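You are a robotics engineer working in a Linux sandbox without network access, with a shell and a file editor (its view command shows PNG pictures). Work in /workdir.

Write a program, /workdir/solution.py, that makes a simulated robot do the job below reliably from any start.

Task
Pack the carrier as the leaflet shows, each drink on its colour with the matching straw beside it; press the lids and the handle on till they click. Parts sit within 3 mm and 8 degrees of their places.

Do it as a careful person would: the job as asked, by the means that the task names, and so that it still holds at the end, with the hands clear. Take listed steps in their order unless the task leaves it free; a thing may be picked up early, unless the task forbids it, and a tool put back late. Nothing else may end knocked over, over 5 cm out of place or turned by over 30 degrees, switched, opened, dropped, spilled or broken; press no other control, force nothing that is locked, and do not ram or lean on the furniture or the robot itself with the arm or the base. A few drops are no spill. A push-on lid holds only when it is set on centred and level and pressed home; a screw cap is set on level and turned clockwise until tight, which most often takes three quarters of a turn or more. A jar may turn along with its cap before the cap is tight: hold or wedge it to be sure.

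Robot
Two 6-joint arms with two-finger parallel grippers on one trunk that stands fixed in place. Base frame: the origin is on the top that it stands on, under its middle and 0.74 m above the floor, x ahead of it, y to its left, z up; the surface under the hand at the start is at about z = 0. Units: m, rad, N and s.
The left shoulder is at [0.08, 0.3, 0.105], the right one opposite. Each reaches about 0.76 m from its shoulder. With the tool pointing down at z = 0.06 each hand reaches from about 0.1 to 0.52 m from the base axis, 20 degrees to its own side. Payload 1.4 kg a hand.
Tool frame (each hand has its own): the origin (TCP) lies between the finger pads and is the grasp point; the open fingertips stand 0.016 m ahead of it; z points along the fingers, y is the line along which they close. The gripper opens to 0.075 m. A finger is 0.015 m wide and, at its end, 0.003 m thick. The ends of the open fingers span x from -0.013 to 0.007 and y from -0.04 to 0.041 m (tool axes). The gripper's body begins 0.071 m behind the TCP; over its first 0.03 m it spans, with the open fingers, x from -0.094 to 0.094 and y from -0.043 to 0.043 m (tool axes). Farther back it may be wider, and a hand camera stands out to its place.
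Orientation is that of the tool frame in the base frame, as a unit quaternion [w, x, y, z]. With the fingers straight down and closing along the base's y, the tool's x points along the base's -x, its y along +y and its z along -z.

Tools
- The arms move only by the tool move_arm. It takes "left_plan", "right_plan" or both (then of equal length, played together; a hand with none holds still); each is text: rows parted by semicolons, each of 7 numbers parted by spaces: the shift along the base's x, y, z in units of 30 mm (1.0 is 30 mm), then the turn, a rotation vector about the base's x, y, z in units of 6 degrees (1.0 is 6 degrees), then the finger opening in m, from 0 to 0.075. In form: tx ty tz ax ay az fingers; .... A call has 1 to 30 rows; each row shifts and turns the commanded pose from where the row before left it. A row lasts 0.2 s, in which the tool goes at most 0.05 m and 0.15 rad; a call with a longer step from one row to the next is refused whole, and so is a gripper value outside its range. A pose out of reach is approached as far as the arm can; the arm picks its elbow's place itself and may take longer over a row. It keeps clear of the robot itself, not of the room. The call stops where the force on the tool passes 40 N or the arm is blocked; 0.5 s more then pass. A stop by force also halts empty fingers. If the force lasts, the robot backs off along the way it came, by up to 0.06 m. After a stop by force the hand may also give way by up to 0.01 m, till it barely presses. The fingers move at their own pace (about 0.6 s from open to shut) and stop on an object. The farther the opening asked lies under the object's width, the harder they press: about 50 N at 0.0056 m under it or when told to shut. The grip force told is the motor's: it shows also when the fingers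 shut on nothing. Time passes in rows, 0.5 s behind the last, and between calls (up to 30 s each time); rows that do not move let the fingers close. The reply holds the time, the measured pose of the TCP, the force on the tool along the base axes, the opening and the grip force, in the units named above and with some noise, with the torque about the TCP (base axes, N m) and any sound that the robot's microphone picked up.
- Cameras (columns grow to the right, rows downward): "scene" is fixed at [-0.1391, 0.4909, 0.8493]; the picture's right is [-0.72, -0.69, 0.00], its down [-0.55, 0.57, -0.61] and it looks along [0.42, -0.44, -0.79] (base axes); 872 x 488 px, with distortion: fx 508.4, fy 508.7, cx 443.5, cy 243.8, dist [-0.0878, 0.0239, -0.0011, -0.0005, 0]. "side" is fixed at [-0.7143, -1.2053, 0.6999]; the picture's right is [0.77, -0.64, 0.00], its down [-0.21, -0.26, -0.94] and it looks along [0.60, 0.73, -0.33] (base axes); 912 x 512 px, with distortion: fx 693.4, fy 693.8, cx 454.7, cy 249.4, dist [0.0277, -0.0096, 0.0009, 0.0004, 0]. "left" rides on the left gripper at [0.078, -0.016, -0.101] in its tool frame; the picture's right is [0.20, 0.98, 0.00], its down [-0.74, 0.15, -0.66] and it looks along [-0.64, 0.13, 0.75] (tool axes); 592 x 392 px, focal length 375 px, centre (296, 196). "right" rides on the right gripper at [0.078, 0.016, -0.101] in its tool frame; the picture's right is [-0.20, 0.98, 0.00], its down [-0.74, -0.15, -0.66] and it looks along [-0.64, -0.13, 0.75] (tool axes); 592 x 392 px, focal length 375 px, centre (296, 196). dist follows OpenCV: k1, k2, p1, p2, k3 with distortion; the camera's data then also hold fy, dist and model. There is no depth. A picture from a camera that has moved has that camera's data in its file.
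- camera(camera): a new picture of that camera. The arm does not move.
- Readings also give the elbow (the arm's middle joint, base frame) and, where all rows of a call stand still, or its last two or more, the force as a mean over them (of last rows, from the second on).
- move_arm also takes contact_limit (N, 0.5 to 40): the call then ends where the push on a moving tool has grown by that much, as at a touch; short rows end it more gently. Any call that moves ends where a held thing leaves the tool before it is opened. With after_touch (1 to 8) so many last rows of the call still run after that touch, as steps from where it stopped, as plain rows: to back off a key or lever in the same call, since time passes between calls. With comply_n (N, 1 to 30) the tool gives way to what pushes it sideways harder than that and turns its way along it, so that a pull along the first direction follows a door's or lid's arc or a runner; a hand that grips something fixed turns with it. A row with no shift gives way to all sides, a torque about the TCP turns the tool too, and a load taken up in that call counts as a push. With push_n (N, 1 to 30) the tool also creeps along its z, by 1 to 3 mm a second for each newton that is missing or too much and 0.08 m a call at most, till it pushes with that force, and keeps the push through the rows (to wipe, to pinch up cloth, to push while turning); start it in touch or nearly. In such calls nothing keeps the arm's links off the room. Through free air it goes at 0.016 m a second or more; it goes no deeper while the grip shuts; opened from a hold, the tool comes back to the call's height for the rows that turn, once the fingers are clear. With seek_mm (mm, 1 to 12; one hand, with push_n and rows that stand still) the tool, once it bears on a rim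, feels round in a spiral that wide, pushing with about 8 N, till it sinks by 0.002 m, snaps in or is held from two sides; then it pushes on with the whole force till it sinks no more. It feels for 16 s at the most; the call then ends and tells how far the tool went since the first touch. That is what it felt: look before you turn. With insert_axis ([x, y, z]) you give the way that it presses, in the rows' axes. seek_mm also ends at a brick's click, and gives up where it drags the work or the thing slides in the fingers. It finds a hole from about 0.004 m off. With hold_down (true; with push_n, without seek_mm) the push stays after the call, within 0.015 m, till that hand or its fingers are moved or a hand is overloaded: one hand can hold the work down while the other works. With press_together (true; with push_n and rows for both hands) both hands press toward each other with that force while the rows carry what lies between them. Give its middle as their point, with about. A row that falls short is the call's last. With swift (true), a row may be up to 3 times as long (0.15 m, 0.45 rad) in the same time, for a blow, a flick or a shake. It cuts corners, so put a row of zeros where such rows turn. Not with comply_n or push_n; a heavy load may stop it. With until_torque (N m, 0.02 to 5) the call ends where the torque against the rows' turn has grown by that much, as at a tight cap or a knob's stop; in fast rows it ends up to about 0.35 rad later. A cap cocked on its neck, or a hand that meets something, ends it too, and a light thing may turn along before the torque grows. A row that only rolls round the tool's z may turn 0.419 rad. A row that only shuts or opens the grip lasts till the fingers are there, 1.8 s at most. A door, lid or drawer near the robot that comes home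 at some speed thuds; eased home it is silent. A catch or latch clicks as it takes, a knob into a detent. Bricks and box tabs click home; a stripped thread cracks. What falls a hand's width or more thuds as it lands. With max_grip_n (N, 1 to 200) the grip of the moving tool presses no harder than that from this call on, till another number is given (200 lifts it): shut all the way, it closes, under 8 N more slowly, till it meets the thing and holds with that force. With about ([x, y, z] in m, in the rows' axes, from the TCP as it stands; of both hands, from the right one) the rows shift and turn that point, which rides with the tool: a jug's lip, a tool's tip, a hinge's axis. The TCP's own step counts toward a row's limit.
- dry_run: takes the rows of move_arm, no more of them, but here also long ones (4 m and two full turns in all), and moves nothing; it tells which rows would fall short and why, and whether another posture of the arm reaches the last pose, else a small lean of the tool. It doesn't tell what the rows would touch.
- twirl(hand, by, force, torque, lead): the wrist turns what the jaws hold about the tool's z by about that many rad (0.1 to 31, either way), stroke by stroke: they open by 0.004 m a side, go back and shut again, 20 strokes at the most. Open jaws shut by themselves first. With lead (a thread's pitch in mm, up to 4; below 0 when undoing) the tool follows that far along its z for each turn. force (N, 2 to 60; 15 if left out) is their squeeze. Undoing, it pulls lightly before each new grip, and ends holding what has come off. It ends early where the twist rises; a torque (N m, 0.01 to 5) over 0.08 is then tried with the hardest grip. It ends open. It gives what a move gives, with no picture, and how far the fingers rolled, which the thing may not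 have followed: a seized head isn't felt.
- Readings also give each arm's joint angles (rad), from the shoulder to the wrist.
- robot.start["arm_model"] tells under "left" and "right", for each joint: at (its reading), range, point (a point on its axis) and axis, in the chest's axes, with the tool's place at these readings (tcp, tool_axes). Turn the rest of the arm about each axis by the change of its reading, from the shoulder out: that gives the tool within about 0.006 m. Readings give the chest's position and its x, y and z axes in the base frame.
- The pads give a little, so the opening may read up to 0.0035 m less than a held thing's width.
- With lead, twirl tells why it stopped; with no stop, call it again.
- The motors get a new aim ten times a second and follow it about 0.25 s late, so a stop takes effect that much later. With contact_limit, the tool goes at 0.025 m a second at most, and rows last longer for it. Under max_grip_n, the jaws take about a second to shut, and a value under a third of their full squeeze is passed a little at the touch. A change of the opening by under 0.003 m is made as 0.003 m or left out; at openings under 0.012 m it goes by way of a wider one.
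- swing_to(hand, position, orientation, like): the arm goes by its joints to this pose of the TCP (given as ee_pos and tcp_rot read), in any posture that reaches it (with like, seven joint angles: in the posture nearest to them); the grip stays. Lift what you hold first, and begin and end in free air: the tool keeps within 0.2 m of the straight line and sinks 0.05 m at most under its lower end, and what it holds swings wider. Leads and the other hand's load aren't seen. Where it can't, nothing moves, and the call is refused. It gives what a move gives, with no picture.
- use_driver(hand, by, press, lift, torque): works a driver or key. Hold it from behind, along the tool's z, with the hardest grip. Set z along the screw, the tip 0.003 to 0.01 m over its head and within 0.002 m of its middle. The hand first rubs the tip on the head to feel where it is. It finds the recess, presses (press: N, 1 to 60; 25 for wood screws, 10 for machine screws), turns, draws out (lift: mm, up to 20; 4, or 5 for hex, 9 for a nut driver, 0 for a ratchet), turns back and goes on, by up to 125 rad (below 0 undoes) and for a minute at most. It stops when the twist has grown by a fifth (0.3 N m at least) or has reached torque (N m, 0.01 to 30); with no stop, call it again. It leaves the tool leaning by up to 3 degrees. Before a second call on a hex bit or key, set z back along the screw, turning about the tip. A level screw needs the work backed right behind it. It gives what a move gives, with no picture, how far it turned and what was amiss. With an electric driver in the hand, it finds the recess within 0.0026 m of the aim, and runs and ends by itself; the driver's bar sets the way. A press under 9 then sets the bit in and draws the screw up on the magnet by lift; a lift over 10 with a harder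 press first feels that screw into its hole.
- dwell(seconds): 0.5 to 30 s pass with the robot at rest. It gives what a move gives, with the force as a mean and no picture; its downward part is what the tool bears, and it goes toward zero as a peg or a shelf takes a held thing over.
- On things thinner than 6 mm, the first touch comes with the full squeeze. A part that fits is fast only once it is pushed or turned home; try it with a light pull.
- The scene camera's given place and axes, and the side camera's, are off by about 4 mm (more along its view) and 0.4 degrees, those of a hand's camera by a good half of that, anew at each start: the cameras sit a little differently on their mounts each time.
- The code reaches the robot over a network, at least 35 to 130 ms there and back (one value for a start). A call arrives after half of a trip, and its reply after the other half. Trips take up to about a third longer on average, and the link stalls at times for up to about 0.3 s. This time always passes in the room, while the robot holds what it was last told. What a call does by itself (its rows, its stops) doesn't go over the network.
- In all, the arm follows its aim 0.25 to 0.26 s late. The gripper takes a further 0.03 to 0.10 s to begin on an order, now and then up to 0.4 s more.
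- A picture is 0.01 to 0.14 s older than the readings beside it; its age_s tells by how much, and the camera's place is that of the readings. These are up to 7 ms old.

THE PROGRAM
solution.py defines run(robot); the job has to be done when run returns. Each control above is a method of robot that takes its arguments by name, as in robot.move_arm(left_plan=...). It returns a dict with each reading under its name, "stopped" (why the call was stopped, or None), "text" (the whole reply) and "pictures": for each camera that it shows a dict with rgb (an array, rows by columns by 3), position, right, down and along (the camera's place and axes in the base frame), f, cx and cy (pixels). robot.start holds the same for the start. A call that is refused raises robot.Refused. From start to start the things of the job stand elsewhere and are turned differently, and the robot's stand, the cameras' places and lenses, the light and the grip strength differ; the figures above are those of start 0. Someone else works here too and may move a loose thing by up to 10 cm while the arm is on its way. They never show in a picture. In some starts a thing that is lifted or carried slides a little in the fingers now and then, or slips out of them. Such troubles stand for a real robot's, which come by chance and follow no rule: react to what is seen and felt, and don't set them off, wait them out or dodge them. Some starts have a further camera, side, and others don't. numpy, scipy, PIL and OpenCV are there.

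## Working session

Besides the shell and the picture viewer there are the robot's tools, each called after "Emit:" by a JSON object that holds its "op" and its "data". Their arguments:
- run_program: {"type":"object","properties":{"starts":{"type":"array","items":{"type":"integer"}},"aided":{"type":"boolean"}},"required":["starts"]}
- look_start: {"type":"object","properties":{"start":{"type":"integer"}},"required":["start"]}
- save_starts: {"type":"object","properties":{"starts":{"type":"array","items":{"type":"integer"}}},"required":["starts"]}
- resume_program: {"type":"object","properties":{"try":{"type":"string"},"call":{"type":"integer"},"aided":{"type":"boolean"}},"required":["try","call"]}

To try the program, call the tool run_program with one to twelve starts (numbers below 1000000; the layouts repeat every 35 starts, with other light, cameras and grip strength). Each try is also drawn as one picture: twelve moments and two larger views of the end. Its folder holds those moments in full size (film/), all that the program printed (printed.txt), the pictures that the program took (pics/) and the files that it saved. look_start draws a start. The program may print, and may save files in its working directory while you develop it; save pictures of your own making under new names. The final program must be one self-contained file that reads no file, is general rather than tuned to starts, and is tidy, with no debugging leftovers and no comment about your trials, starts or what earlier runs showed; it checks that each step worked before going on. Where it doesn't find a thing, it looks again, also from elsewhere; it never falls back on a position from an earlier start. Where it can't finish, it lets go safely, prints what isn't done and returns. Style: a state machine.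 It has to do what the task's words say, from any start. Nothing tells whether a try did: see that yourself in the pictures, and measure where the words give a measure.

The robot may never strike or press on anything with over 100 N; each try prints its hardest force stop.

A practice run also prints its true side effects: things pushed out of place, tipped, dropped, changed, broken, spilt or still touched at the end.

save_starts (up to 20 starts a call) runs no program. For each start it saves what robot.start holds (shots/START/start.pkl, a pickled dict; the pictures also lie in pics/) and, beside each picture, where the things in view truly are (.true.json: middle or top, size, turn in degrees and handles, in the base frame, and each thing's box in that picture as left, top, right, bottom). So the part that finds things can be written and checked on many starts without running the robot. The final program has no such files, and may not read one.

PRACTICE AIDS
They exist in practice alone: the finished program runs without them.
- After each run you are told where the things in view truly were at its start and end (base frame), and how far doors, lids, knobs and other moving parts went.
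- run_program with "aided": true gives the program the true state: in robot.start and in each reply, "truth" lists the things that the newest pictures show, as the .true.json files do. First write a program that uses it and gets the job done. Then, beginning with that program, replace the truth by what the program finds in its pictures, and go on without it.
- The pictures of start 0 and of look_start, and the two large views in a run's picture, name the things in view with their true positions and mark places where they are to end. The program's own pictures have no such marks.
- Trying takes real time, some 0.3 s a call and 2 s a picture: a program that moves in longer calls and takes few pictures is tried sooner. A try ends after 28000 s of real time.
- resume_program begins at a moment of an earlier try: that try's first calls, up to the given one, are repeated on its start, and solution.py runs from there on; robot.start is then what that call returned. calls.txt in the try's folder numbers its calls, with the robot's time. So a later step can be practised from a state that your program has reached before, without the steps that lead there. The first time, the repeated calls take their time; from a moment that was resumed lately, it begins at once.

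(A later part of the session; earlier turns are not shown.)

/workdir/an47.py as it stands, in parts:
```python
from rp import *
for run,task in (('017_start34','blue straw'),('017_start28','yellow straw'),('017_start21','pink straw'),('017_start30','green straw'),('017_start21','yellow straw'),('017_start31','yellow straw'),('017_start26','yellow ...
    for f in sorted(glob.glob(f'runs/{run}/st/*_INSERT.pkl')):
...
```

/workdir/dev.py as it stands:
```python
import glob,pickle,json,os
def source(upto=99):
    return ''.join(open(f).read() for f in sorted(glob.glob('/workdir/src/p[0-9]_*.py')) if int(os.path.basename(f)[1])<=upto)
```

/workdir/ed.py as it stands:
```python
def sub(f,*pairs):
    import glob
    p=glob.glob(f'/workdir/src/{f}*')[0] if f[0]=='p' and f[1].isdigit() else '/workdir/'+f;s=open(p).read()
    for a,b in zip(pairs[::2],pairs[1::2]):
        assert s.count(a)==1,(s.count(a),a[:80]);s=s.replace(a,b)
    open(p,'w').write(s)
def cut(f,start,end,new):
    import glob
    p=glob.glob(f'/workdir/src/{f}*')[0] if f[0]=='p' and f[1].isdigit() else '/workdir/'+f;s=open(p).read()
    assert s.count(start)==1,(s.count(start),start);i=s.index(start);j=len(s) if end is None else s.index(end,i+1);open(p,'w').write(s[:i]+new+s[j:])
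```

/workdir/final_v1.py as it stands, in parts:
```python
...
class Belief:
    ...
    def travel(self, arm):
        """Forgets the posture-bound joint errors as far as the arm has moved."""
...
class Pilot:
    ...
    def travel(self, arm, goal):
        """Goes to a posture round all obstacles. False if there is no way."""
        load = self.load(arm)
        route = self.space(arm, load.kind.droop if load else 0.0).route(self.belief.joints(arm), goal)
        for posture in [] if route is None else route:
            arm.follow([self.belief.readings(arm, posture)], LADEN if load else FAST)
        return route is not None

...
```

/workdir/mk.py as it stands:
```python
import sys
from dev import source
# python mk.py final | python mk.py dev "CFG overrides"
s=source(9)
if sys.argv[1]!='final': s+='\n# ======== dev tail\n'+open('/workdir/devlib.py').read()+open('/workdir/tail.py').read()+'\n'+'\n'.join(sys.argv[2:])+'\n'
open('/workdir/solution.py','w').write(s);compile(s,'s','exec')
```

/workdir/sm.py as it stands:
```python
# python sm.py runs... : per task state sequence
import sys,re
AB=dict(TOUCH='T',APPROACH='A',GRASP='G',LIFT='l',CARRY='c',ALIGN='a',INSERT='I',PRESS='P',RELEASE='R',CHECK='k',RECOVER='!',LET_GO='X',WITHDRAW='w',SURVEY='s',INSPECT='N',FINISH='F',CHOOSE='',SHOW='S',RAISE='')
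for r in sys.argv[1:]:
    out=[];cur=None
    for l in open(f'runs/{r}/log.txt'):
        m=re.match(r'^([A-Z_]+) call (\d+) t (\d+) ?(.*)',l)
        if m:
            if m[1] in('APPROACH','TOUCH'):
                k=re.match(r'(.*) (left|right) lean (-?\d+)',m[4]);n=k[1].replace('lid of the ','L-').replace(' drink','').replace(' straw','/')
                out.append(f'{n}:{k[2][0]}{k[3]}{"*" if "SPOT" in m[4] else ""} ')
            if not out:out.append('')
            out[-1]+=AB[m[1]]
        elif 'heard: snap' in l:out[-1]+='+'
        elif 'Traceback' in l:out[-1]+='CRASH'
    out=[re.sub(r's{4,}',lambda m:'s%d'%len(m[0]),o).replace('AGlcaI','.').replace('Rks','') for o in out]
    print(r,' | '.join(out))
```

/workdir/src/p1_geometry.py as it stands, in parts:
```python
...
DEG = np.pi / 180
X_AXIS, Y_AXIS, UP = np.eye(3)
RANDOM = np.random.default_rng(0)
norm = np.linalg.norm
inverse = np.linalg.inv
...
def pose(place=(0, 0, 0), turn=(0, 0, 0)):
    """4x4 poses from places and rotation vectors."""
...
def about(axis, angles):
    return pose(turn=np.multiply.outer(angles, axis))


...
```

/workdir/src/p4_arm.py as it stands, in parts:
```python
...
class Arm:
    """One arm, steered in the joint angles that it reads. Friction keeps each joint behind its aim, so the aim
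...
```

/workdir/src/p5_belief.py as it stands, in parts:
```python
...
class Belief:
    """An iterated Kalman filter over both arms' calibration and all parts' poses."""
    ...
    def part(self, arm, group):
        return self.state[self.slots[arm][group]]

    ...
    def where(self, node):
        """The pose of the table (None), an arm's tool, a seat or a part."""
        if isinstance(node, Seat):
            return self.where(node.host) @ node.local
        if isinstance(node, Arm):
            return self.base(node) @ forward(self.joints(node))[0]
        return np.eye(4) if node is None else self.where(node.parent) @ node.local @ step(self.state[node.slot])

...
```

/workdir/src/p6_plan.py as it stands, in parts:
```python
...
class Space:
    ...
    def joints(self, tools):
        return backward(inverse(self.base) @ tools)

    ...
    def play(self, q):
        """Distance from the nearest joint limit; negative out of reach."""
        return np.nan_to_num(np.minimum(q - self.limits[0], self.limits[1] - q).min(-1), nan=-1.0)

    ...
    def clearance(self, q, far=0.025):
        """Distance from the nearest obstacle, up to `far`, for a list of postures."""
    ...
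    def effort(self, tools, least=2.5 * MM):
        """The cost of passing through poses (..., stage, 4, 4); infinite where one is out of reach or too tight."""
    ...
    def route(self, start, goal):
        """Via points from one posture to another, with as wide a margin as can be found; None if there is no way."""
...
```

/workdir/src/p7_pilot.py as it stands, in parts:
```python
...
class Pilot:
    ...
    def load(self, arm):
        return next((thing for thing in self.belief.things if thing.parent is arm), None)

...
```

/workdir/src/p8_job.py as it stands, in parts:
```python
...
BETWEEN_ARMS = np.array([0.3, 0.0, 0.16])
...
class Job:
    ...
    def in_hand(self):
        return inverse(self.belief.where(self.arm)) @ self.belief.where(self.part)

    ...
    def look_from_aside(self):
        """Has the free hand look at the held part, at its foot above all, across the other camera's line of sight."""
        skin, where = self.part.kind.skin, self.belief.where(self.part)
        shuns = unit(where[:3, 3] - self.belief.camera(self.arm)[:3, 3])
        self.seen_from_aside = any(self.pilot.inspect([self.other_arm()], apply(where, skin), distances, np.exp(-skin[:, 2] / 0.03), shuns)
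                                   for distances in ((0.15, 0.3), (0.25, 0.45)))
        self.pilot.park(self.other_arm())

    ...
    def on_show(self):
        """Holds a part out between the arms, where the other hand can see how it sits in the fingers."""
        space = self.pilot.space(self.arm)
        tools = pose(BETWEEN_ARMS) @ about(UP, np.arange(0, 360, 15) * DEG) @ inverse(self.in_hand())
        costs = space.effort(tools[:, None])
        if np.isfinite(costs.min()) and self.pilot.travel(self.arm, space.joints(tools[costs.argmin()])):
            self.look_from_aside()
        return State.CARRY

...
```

```bash
cd /workdir && python sm.py 027_start94 027_start101 027_start99 && a=$(grep -n "^APPROACH.*yellow straw" runs/027_start94/log.txt | head -1 | cut -d: -f1) && b=$(grep -n "^APPROACH.*handle" runs/027_start94/log.txt | head -1 | cut -d: -f1) && sed -n "${a},${b}p" runs/027_start94/log.txt | grep -E "^(APPROACH|INSERT|SHOW|SETBACK|RELEASE)|look|SHIFT" | sed 's/missing.*//; s/part yellow straw //; s/yellow straw//' | cut -c1-170 | head -75
```

```text
027_start94 s12 | green:l15 . | blue:l15 . | pink:l7 . | yellow:l7 . | L-green:l15 .waIP+ | L-blue:l15 .waIwaIP+ | L-pink:l15 .P+ | L-yellow:l22 .P+ | bottle:l15 . | ice pack:l22 . | green/:l38 .waI | blue/:l38 . | pink/:l45 .waI | yellow/:r22 .waIwScaIwaIwScaIwaIwScaIwaI | yellow/:r22 . | handle:r45 .P | handle:l15 TP+NF
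027_start101 s12 | yellow:l7 . | pink:l7 . | blue:l7 . | green:l15 . | L-yellow:l15 .P+ | L-pink:l15 .P+ | L-blue:l15 .P+ | L-green:l22 .P+ | ice pack:l15 . | bottle:l-15 . | yellow/:l53 .s | pink/:r45 AGlcawaI | blue/:r45 .waIwScaI | green/:r30 . | handle:r45 .waIP | handle:l15 TP+NF
027_start99 s11 | blue:l15 . | green:l7 . | yellow:l15 . | pink:l7 . | L-blue:r22 .waIwaIwaIP+ | L-green:r30 .P+ | L-yellow:r15 .P+ | L-pink:r15 .P+ | bottle:l-0 . | ice pack:l15 . | blue/:r38 . | green/:r38 . | yellow/:r22 . | pink/:r15 . | handle:r22* . | handle:l53 .P | handle:l20 TP+NF
APPROACH call 492 t 789  right lean 22 grip (0, 0, 115)  op 74.9
  look 140 right 0.3s seen 1 true [ 470. -131.   78.] tilt 0 yaw -90.0 err-vs-host [-0.5  1.2  0.3] 
  look 141 right 0.2s seen 1 true [ 470. -131.   78.] tilt 0 yaw -90.0 err-vs-host [-0.5  1.1  0.3] 
  look 142 right 0.2s seen 1 true [ 470. -131.   78.] tilt 0 yaw -90.0 err-vs-host [-0.5  1.1  0.3] 
  look 143 right 0.3s seen 1 true [ 470. -131.  133.] tilt 0 yaw -90.0 err-vs-host [-1.4 -0.3 -1.3] | off [ 302.2 -221.8   48.5] tilt 0.1 doubt [2.2 1.2 0.9] 
  look 144 right 0.7s seen 1 true [213. 136. 133.] tilt 0 yaw -55.0 err-vs-host [-1.5  0.2 -1.7] | off [ 2.5 -3.  48.1] tilt 0.4 doubt [1.8 0.9 0.6] 
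  look 145 right 0.7s seen 1 true [211. 136. 123.] tilt 1 yaw -55.0 err-vs-host [-0.7 -0.5 -2.4] | off [ 1.5 -3.1 37.4] tilt 0.2 doubt [1.7 0.8 0.6] 
INSERT call 514 t 828  right lean 22 grip (0, 0, 115)  op 10.9
  look 146 right 0.7s seen 1 true [212. 142. 118.] tilt 1 yaw -56.0 err-vs-host [-1.1 -0.6 -2.4] | off [ 0.8  2.9 32.4] tilt 0.4 doubt [1.6 0.7 0.5] 
  look 147 right 0.7s seen 1 true [212. 141. 131.] tilt 1 yaw -56.0 err-vs-host [-2.2 -1.9 -0.1] | off [-0.2 -0.  47.7] tilt 0.6 doubt [1.9 1.  0.3] 
  look 148 right 0.7s seen 1 true [212. 138. 121.] tilt 1 yaw -56.0 err-vs-host [-1.9 -2.  -0.7] | off [ 1.4 -2.3 37.1] tilt 0.5 doubt [1.7 0.9 0.3] 
INSERT call 526 t 842  right lean 22 grip (0, 0, 115)  op 10.9
  look 149 right 0.7s seen 1 true [214. 142. 118.] tilt 1 yaw -56.0 err-vs-host [-2.5 -1.4 -1. ] | off [ 2.   2.4 33.9] tilt 0.4 doubt [1.5 0.8 0.3] 
SETBACK the part doesn't go in, and the other hand can't see it there
SHOW call 529 t 847  right lean 22 grip (0, 0, 115)  op 10.9
  look 150 right 0.7s seen 1 true [214. 141. 132.] tilt 0 yaw -55.0 err-vs-host [-2.8 -2.6  0.3] | off [ 2.1 -0.7 49.1] tilt 0.2 doubt [1.9 1.  0.3] 
  look 151 right 0.7s seen 1 true [213. 139. 120.] tilt 1 yaw -55.0 err-vs-host [-2.7 -2.6  0.4] | off [ 1.5 -2.5 37.2] tilt 0.1 doubt [1.6 0.9 0.3] 
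INSERT call 537 t 855  right lean 22 grip (0, 0, 115)  op 10.9
  look 152 right 0.7s seen 1 true [213. 143. 118.] tilt 1 yaw -56.0 err-vs-host [-2.4 -2.6 -0.6] | off [ 0.8  1.9 34.2] tilt 0.4 doubt [1.5 0.8 0.3] 
  look 153 right 0.7s seen 1 true [213. 144. 133.] tilt 1 yaw -56.0 err-vs-host [-2.4 -3.1 -0.3] | off [ 0.7  2.5 49.5] tilt 0.5 doubt [1.9 1.  0.2] 
  look 154 right 0.8s seen 1 true [213. 140. 123.] tilt 1 yaw -55.0 err-vs-host [-2.9 -2.4 -0. ] | off [ 1.  -0.5 39.8] tilt 0.6 doubt [1.6 0.9 0.3] 
INSERT call 544 t 866  right lean 22 grip (0, 0, 115)  op 10.9
  look 155 right 0.7s seen 1 true [212. 141. 118.] tilt 1 yaw -56.0 err-vs-host [-2.4 -2.8 -0.8] | off [ 0.3 -0.7 34. ] tilt 0.2 doubt [1.4 0.8 0.2] 
SETBACK the part doesn't go in, and the other hand can't see it there
SHOW call 547 t 871  right lean 22 grip (0, 0, 115)  op 10.9
  look 156 right 0.8s seen 1 true [213. 141. 133.] tilt 0 yaw -55.0 err-vs-host [-3.1 -2.4 -0.3] | off [ 0.5 -0.8 49.5] tilt 0.4 doubt [1.8 1.  0.2] 
  look 157 right 0.8s seen 1 true [212. 140. 123.] tilt 1 yaw -55.0 err-vs-host [-2.3 -2.4 -0.2] | off [ 0.6 -0.7 39.6] tilt 0.5 doubt [1.6 0.9 0.2] 
INSERT call 552 t 877  right lean 22 grip (0, 0, 115)  op 10.9
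  look 158 right 0.7s seen 1 true [214. 146. 118.] tilt 1 yaw -55.0 err-vs-host [-2.3 -2.5 -0.6] | off [ 1.7  5.3 34.2] tilt 0.4 doubt [1.4 0.8 0.2] 
  look 159 right 0.7s seen 1 true [214. 147. 133.] tilt 1 yaw -55.0 err-vs-host [-1.8 -2.6  0.3] | off [ 2.   7.  50.1] tilt 0.9 doubt [1.8 1.  0.2] 
  look 160 right 0.7s seen 1 true [212. 141. 123.] tilt 1 yaw -55.0 err-vs-host [-2.4 -2.8  0.6] | off [ 0.5  0.1 40.5] tilt 0.7 doubt [1.5 0.9 0.2] 
INSERT call 562 t 889  right lean 22 grip (0, 0, 115)  op 10.9
  look 161 right 0.7s seen 1 true [212. 141. 118.] tilt 1 yaw -55.0 err-vs-host [-1.5 -3.1 -0.7] | off [ 1.4 -0.5 34.1] tilt 0.2 doubt [1.4 0.8 0.2] 
SETBACK the part doesn't go in, and the other hand can't see it there
SHOW call 565 t 894  right lean 22 grip (0, 0, 115)  op 10.9
  look 162 right 0.3s seen 1 true [ 473. -132.  124.] tilt 0 yaw -135.0 err-vs-host [-2.1  1.2 -0. ] | off [-0.5 -0.9 45.7] tilt 0.5 doubt [4.  4.3 0.5] 
  look 163 right 0.3s seen 1 true [ 473. -132.  117.] tilt 1 yaw -135.0 err-vs-host [-2.3  0.8  0.9] | off [ 0.5 -0.5 39.6] tilt 0.6 doubt [3.9 4.2 0.5] 
INSERT call 572 t 905  right lean 22 grip (0, 0, 115) SPOT op 10.9
  SHIFT  held [-12.7 -10.4   2.6] [-5.5  6.9  0.1]
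  look 164 right 0.3s seen 1 true [ 479. -134.  108.] tilt 4 yaw -133.0 err-vs-host [-1.1  0.7  0.3] | off [ 2.6 -1.3 30.1] tilt 3.7 doubt [5.1 4.5 0.9] 
  look 165 right 0.3s seen 1 true [ 480. -133.  128.] tilt 4 yaw -133.0 err-vs-host [-0.6 -0.3  1.7] | off [ 3.8 -0.5 51.5] tilt 4.2 doubt [4.6 4.4 0.8] 
  look 166 right 0.3s seen 1 true [ 473. -135.  117.] tilt 1 yaw -133.0 err-vs-host [-1.1  1.2  1. ] | off [ 1.6 -2.8 39.7] tilt 0.8 doubt [4.3 4.3 0.7] 
  look 167 left 0.3s seen 1 true [ 472. -134.  117.] tilt 2 yaw -133.0 err-vs-host [ 1.4 -0.4  0.8] | off [ 4.2 -3.6 39.5] tilt 1.3 doubt [3.8 4.2 0.6] 
INSERT call 586 t 935  right lean 22 grip (0, 0, 115) SPOT op 10.9
  look 168 right 0.3s seen 1 true [ 471. -132.   78.] tilt 1 yaw -132.0 err-vs-host [0.3 0.4 0.8] | off [ 0.2 -0.8  0.5] tilt 0.3 doubt [3.8 4.2 0.6] 
RELEASE call 589 t 940  right lean 22 grip (0, 0, 115) SPOT op 10.9
  look 169 right 0.2s seen 1 true [ 471. -130.   78.] tilt 0 yaw -132.0 err-vs-host [ 1.3 -0.5  0.6] 
SETBACK set down, to be taken up another way
APPROACH call 592 t 944  right lean 22 grip (0, 0, 115)  op 30.9
  look 170 right 0.2s seen 1 true [ 471. -130.   78.] tilt 0 yaw -132.0 err-vs-host [ 0.7 -0.4  0.5] 
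  look 171 right 0.2s seen 1 true [ 471. -130.   78.] tilt 0 yaw -132.0 err-vs-host [ 0.9 -0.5  0.4] 
  look 172 right 0.2s seen 1 true [ 471. -130.   78.] tilt 0 yaw -132.0 err-vs-host [ 0.7 -0.5  0.5] 
  look 173 right 0.3s seen 1 true [ 471. -130.  136.] tilt 2 yaw -133.0 err-vs-host [ 0.2  0.2 -0.9] | off [ 302.4 -220.9   51.9] tilt 1.0 doubt [2.2 1.3 0.9] 
  look 174 right 0.6s seen 1 true [208. 137. 131.] tilt 1 yaw -98.0 err-vs-host [-0.3 -0.6 -1.3] | off [-1.7 -4.  46.5] tilt 1.0 doubt [1.8 0.9 0.6] 
  look 175 right 0.7s seen 1 true [209. 139. 124.] tilt 0 yaw -98.0 err-vs-host [-0.4 -1.1 -0.7] | off [-0.7 -0.4 40.1] tilt 0.5 doubt [1.7 0.8 0.6] 
INSERT call 613 t 975  right lean 22 grip (0, 0, 115)  op 10.9
  look 176 right 0.6s seen 1 true [209. 139.  82.] tilt 0 yaw -98.0 err-vs-host [-0.4 -0.8 -1.2] | off [-0.7 -0.9 -2.4] tilt 0.1 doubt [1.6 0.7 0.5] 
RELEASE call 616 t 980  right lean 22 grip (0, 0, 115)  op 10.9
  look 177 right 0.6s seen 1 true [209. 139.  82.] tilt 0 yaw -98.0 err-vs-host [ 0.1 -0.4  1.1] | off [-0.2 -0.2 -0.1] tilt 0.1 doubt [0.5 0.6 0.3] 
APPROACH call 619 t 985 handle right lean 45 grip (0, 0, 134)  op 22.9
```

```bash
cd /workdir && cat rp.py | head -30; ls runs/027_start94/st | grep SHOW; ls runs/027_start101/st | grep SHOW; cat > an66.py <<'E'
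from rp import *
import sys,glob
for f in sys.argv[1:]:
    job=load(f)['job']; s=job; b=job.belief; arm=job.arm
    space=s.pilot.space(arm)
    tools=pose(BETWEEN_ARMS)@about(UP,np.arange(0,360,15)*DEG)@inverse(s.in_hand())
    q=space.joints(tools); costs=space.effort(tools[:,None])
    print(f,arm.side,'q now',np.round(b.joints(arm)/DEG))
    ok=space.play(q)>0.05
    print(' play',np.round(space.play(q),2)); print(' clear',np.round(space.clearance(q[ok])*1000)); print(' costs',np.round(costs,1))
    if np.isfinite(costs.min()):
        print(' route',s.pilot.space(arm,0).route(b.joints(arm),q[costs.argmin()]))
E
OMP_NUM_THREADS=1 timeout 300 python an66.py runs/027_start94/st/0529_SHOW.pkl runs/027_start101/st/*SHOW.pkl
```

```text
# replay a run's looks with the current vision code.  python rp.py run [v] ; import for helpers
from dev import source
import glob,sys,os
exec(source(9));exec(open('devlib.py').read());exec(open('tail.py').read())
def events(run):
    E=[]
    for f in sorted(glob.glob(f'runs/{run}/st/*.pkl')):
        nm=os.path.basename(f)
        if nm.startswith('look') or nm.split('_')[1][:-4] in('LIFT','RELEASE'):
            d=load(f);d['name']=nm;E.append(d)
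    return sorted(E,key=lambda d:(d['n'],'state' in d))
def replay(run,upto=10**9):
    E=events(run);j0=E[0]['job'];arms=j0.arms;things,tasks=leaflet();b=Belief(arms,things);N={t.name:t for t in things}
    for d in E:
        j=d['job']
        for a,o in zip(arms,j.arms):a.q,a.aim,a.opening=o.q.copy(),o.aim.copy(),o.opening
        part=task=None
        if j.part is not None and j.part.local is not None:
            part=N[j.part.name];task=next(t for t in tasks if t.name==j.task.name)
            if part.kind is LID:
                c=[t for t in b.known() if t.kind is LID];part=min(c,key=lambda t:norm(b.where(t)[:3,3]-j.belief.where(j.part)[:3,3])) if c else None
            task.part=part
        if 'state' in d:
            arm=arms[j.arms.index(j.arm)]
            if part is None or part.local is None:continue
            if d['state']=='LIFT':b.take(part,arm,j.plan.grip);b.leave_stand(part)
            else:b.give(part,task.host,task.local)
            continue
        arm=next(a for a in arms if a.side==d['side']);arm.shoot=lambda:d['pic'];b.heed=[part,b.carrier]
        if b.looks>=upto:return
0529_SHOW.pkl
0547_SHOW.pkl
0565_SHOW.pkl
0444_SHOW.pkl
runs/027_start94/st/0529_SHOW.pkl right q now [71. 32. 53. 69. -2.  6.]
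 play [-0.1 -0.1 -0.1 -0.1 -1.  -1.  -1.  -1.  -1.  -1.  -1.  -1.  -1.  -1.  -1.  -1.  -1.  -1.  -1.  -1.  -1.  -1.  -1.  -1. ]
 clear []
 costs [inf inf inf inf inf inf inf inf inf inf inf inf inf inf inf inf inf inf inf inf inf inf inf inf]
runs/027_start101/st/0444_SHOW.pkl right q now [75. 44. 43. 46. -1.  3.]
 play [ 0.6  0.6  0.5  0.4  0.1 -0.3 -1.  -1.  -1.  -1.  -1.  -1.  -1.  -1.  -1.  -1.  -1.  -1.  -1.  -1.  -0.2  0.1  0.4  0.5]
 clear [25. 25. 25. 25. 25. 25. 25. 25.]
 costs [0.  0.  0.1 0.1 0.6 inf inf inf inf inf inf inf inf inf inf inf inf inf inf inf inf 0.4 0.1 0. ]
 route [[ 1.3  0.5  0.8  0.9  0.   0. ]
 [ 0.9 -0.1  1.4  1.  -0.1  0.1]]
```

```bash
cd /workdir && cat > e20.py <<'E'
from ed import *
sub('p8','''        tools = pose(BETWEEN_ARMS) @ about(UP, np.arange(0, 360, 15) * DEG) @ inverse(self.in_hand())
        costs = space.effort(tools[:, None])
''','''        shifts, turns = RANDOM.uniform(-1, 1, (2, 600, 3)) * [[[0.07, 0.12, 0.08]], [[0, 0, np.pi]]]
        tools = pose(BETWEEN_ARMS + shifts, turns) @ inverse(self.in_hand())
        costs = space.effort(tools[:, None], least=0.015) + 10 * norm(shifts, axis=1)
''')
E
python e20.py && cat > an67.py <<'E'
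from rp import *
import sys,glob,time
def fake(self,path,speed,rest=1): self.q=np.array(path[-1]);self.aim=self.q.copy()
Arm.follow=fake
n=[0]
def lk(self,arm): n[0]+=1; return None
Belief.look=lk
for f in sys.argv[1:]:
    job=load(f)['job']; b=job.belief; t=time.time()
    job.look_from_aside(); here=job.seen_from_aside
    q0=job.arm.q.copy(); job.seen_from_aside=False
    job.on_show()
    print(f[5:],job.part.name,job.arm.side,'at seat',here,'| moved',not np.allclose(q0,job.arm.q),'seen',job.seen_from_aside,np.round(b.where(job.part)[:3,3],2),'%.0fs'%(time.time()-t),flush=True)
E
OMP_NUM_THREADS=1 timeout 550 python an67.py runs/027_start94/st/*SHOW.pkl runs/027_start101/st/*SHOW.pkl $(for r in 94 101 97 98; do ls runs/027_start$r/st/*INSERT.pkl | tail -n 7 | head -n 7; done) 2>&1 | cut -c1-150
```

```text
027_start94/st/0529_SHOW.pkl yellow straw right at seat False | moved True seen True [0.3 0.  0.1] 1s
027_start94/st/0547_SHOW.pkl yellow straw right at seat False | moved True seen True [0.3 0.  0.1] 1s
027_start94/st/0565_SHOW.pkl yellow straw right at seat False | moved True seen True [0.3 0.  0.1] 1s
027_start101/st/0444_SHOW.pkl blue straw right at seat False | moved True seen True [ 0.3 -0.   0.1] 1s
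027_start94/st/0544_INSERT.pkl yellow straw right at seat False | moved True seen True [ 0.3 -0.   0.1] 0s
027_start94/st/0552_INSERT.pkl yellow straw right at seat False | moved True seen True [ 0.3 -0.   0.1] 0s
027_start94/st/0562_INSERT.pkl yellow straw right at seat False | moved True seen True [0.3 0.  0.1] 0s
027_start94/st/0572_INSERT.pkl yellow straw right at seat True | moved True seen True [ 0.3 -0.   0.1] 0s
027_start94/st/0586_INSERT.pkl yellow straw right at seat True | moved True seen True [0.3 0.  0.1] 1s
027_start94/st/0613_INSERT.pkl yellow straw right at seat False | moved True seen True [ 0.3 -0.   0.1] 1s
027_start94/st/0653_INSERT.pkl handle right at seat True | moved True seen True [ 0.3 -0.   0.1] 1s
027_start101/st/0393_INSERT.pkl pink straw right at seat True | moved True seen True [0.3 0.  0.1] 1s
027_start101/st/0423_INSERT.pkl blue straw right at seat False | moved True seen True [ 0.3 -0.   0.2] 1s
027_start101/st/0441_INSERT.pkl blue straw right at seat False | moved True seen True [ 0.3 -0.   0.2] 1s
027_start101/st/0466_INSERT.pkl blue straw right at seat False | moved True seen True [ 0.3 -0.   0.1] 1s
027_start101/st/0491_INSERT.pkl green straw right at seat False | moved True seen True [0.3 0.  0.1] 1s
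027_start101/st/0525_INSERT.pkl handle right at seat True | moved True seen True [ 0.3 -0.   0.1] 1s
027_start101/st/0548_INSERT.pkl handle right at seat True | moved True seen True [ 0.3 -0.   0.1] 1s
027_start97/st/0278_INSERT.pkl bottle left at seat True | moved True seen True [0.3 0.  0.1] 1s
027_start97/st/0303_INSERT.pkl ice pack left at seat True | moved True seen True [ 0.3 -0.   0.1] 1s
027_start97/st/0331_INSERT.pkl green straw right at seat True | moved True seen True [ 0.3 -0.   0.1] 1s
027_start97/st/0361_INSERT.pkl pink straw right at seat True | moved True seen True [ 0.3 -0.   0.2] 1s
027_start97/st/0384_INSERT.pkl blue straw right at seat True | moved True seen True [ 0.3 -0.   0.1] 1s
027_start97/st/0414_INSERT.pkl yellow straw right at seat True | moved True seen True [ 0.3 -0.   0.1] 1s
027_start97/st/0445_INSERT.pkl handle right at seat True | moved True seen True [ 0.3 -0.   0.1] 3s
027_start98/st/0324_INSERT.pkl bottle left at seat True | moved True seen True [ 0.3 -0.   0.1] 3s
027_start98/st/0360_INSERT.pkl pink straw left at seat True | moved True seen True [ 0.3 -0.   0.2] 0s
027_start98/st/0392_INSERT.pkl green straw left at seat True | moved True seen True [ 0.3 -0.   0.1] 1s
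027_start98/st/0404_INSERT.pkl green straw left at seat True | moved True seen True [0.3 0.  0.1] 1s
027_start98/st/0436_INSERT.pkl yellow straw left at seat True | moved True seen True [ 0.3 -0.   0.2] 1s
027_start98/st/0471_INSERT.pkl blue straw right at seat True | moved True seen True [0.3 0.  0.1] 1s
027_start98/st/0513_INSERT.pkl handle left at seat True | moved True seen True [0.3 0.  0.1] 1s
```

```bash
cd /workdir && python mk.py dev "MAX_REC=25" && cp -r src src_bak9
echo ok
```

```text
ok
```

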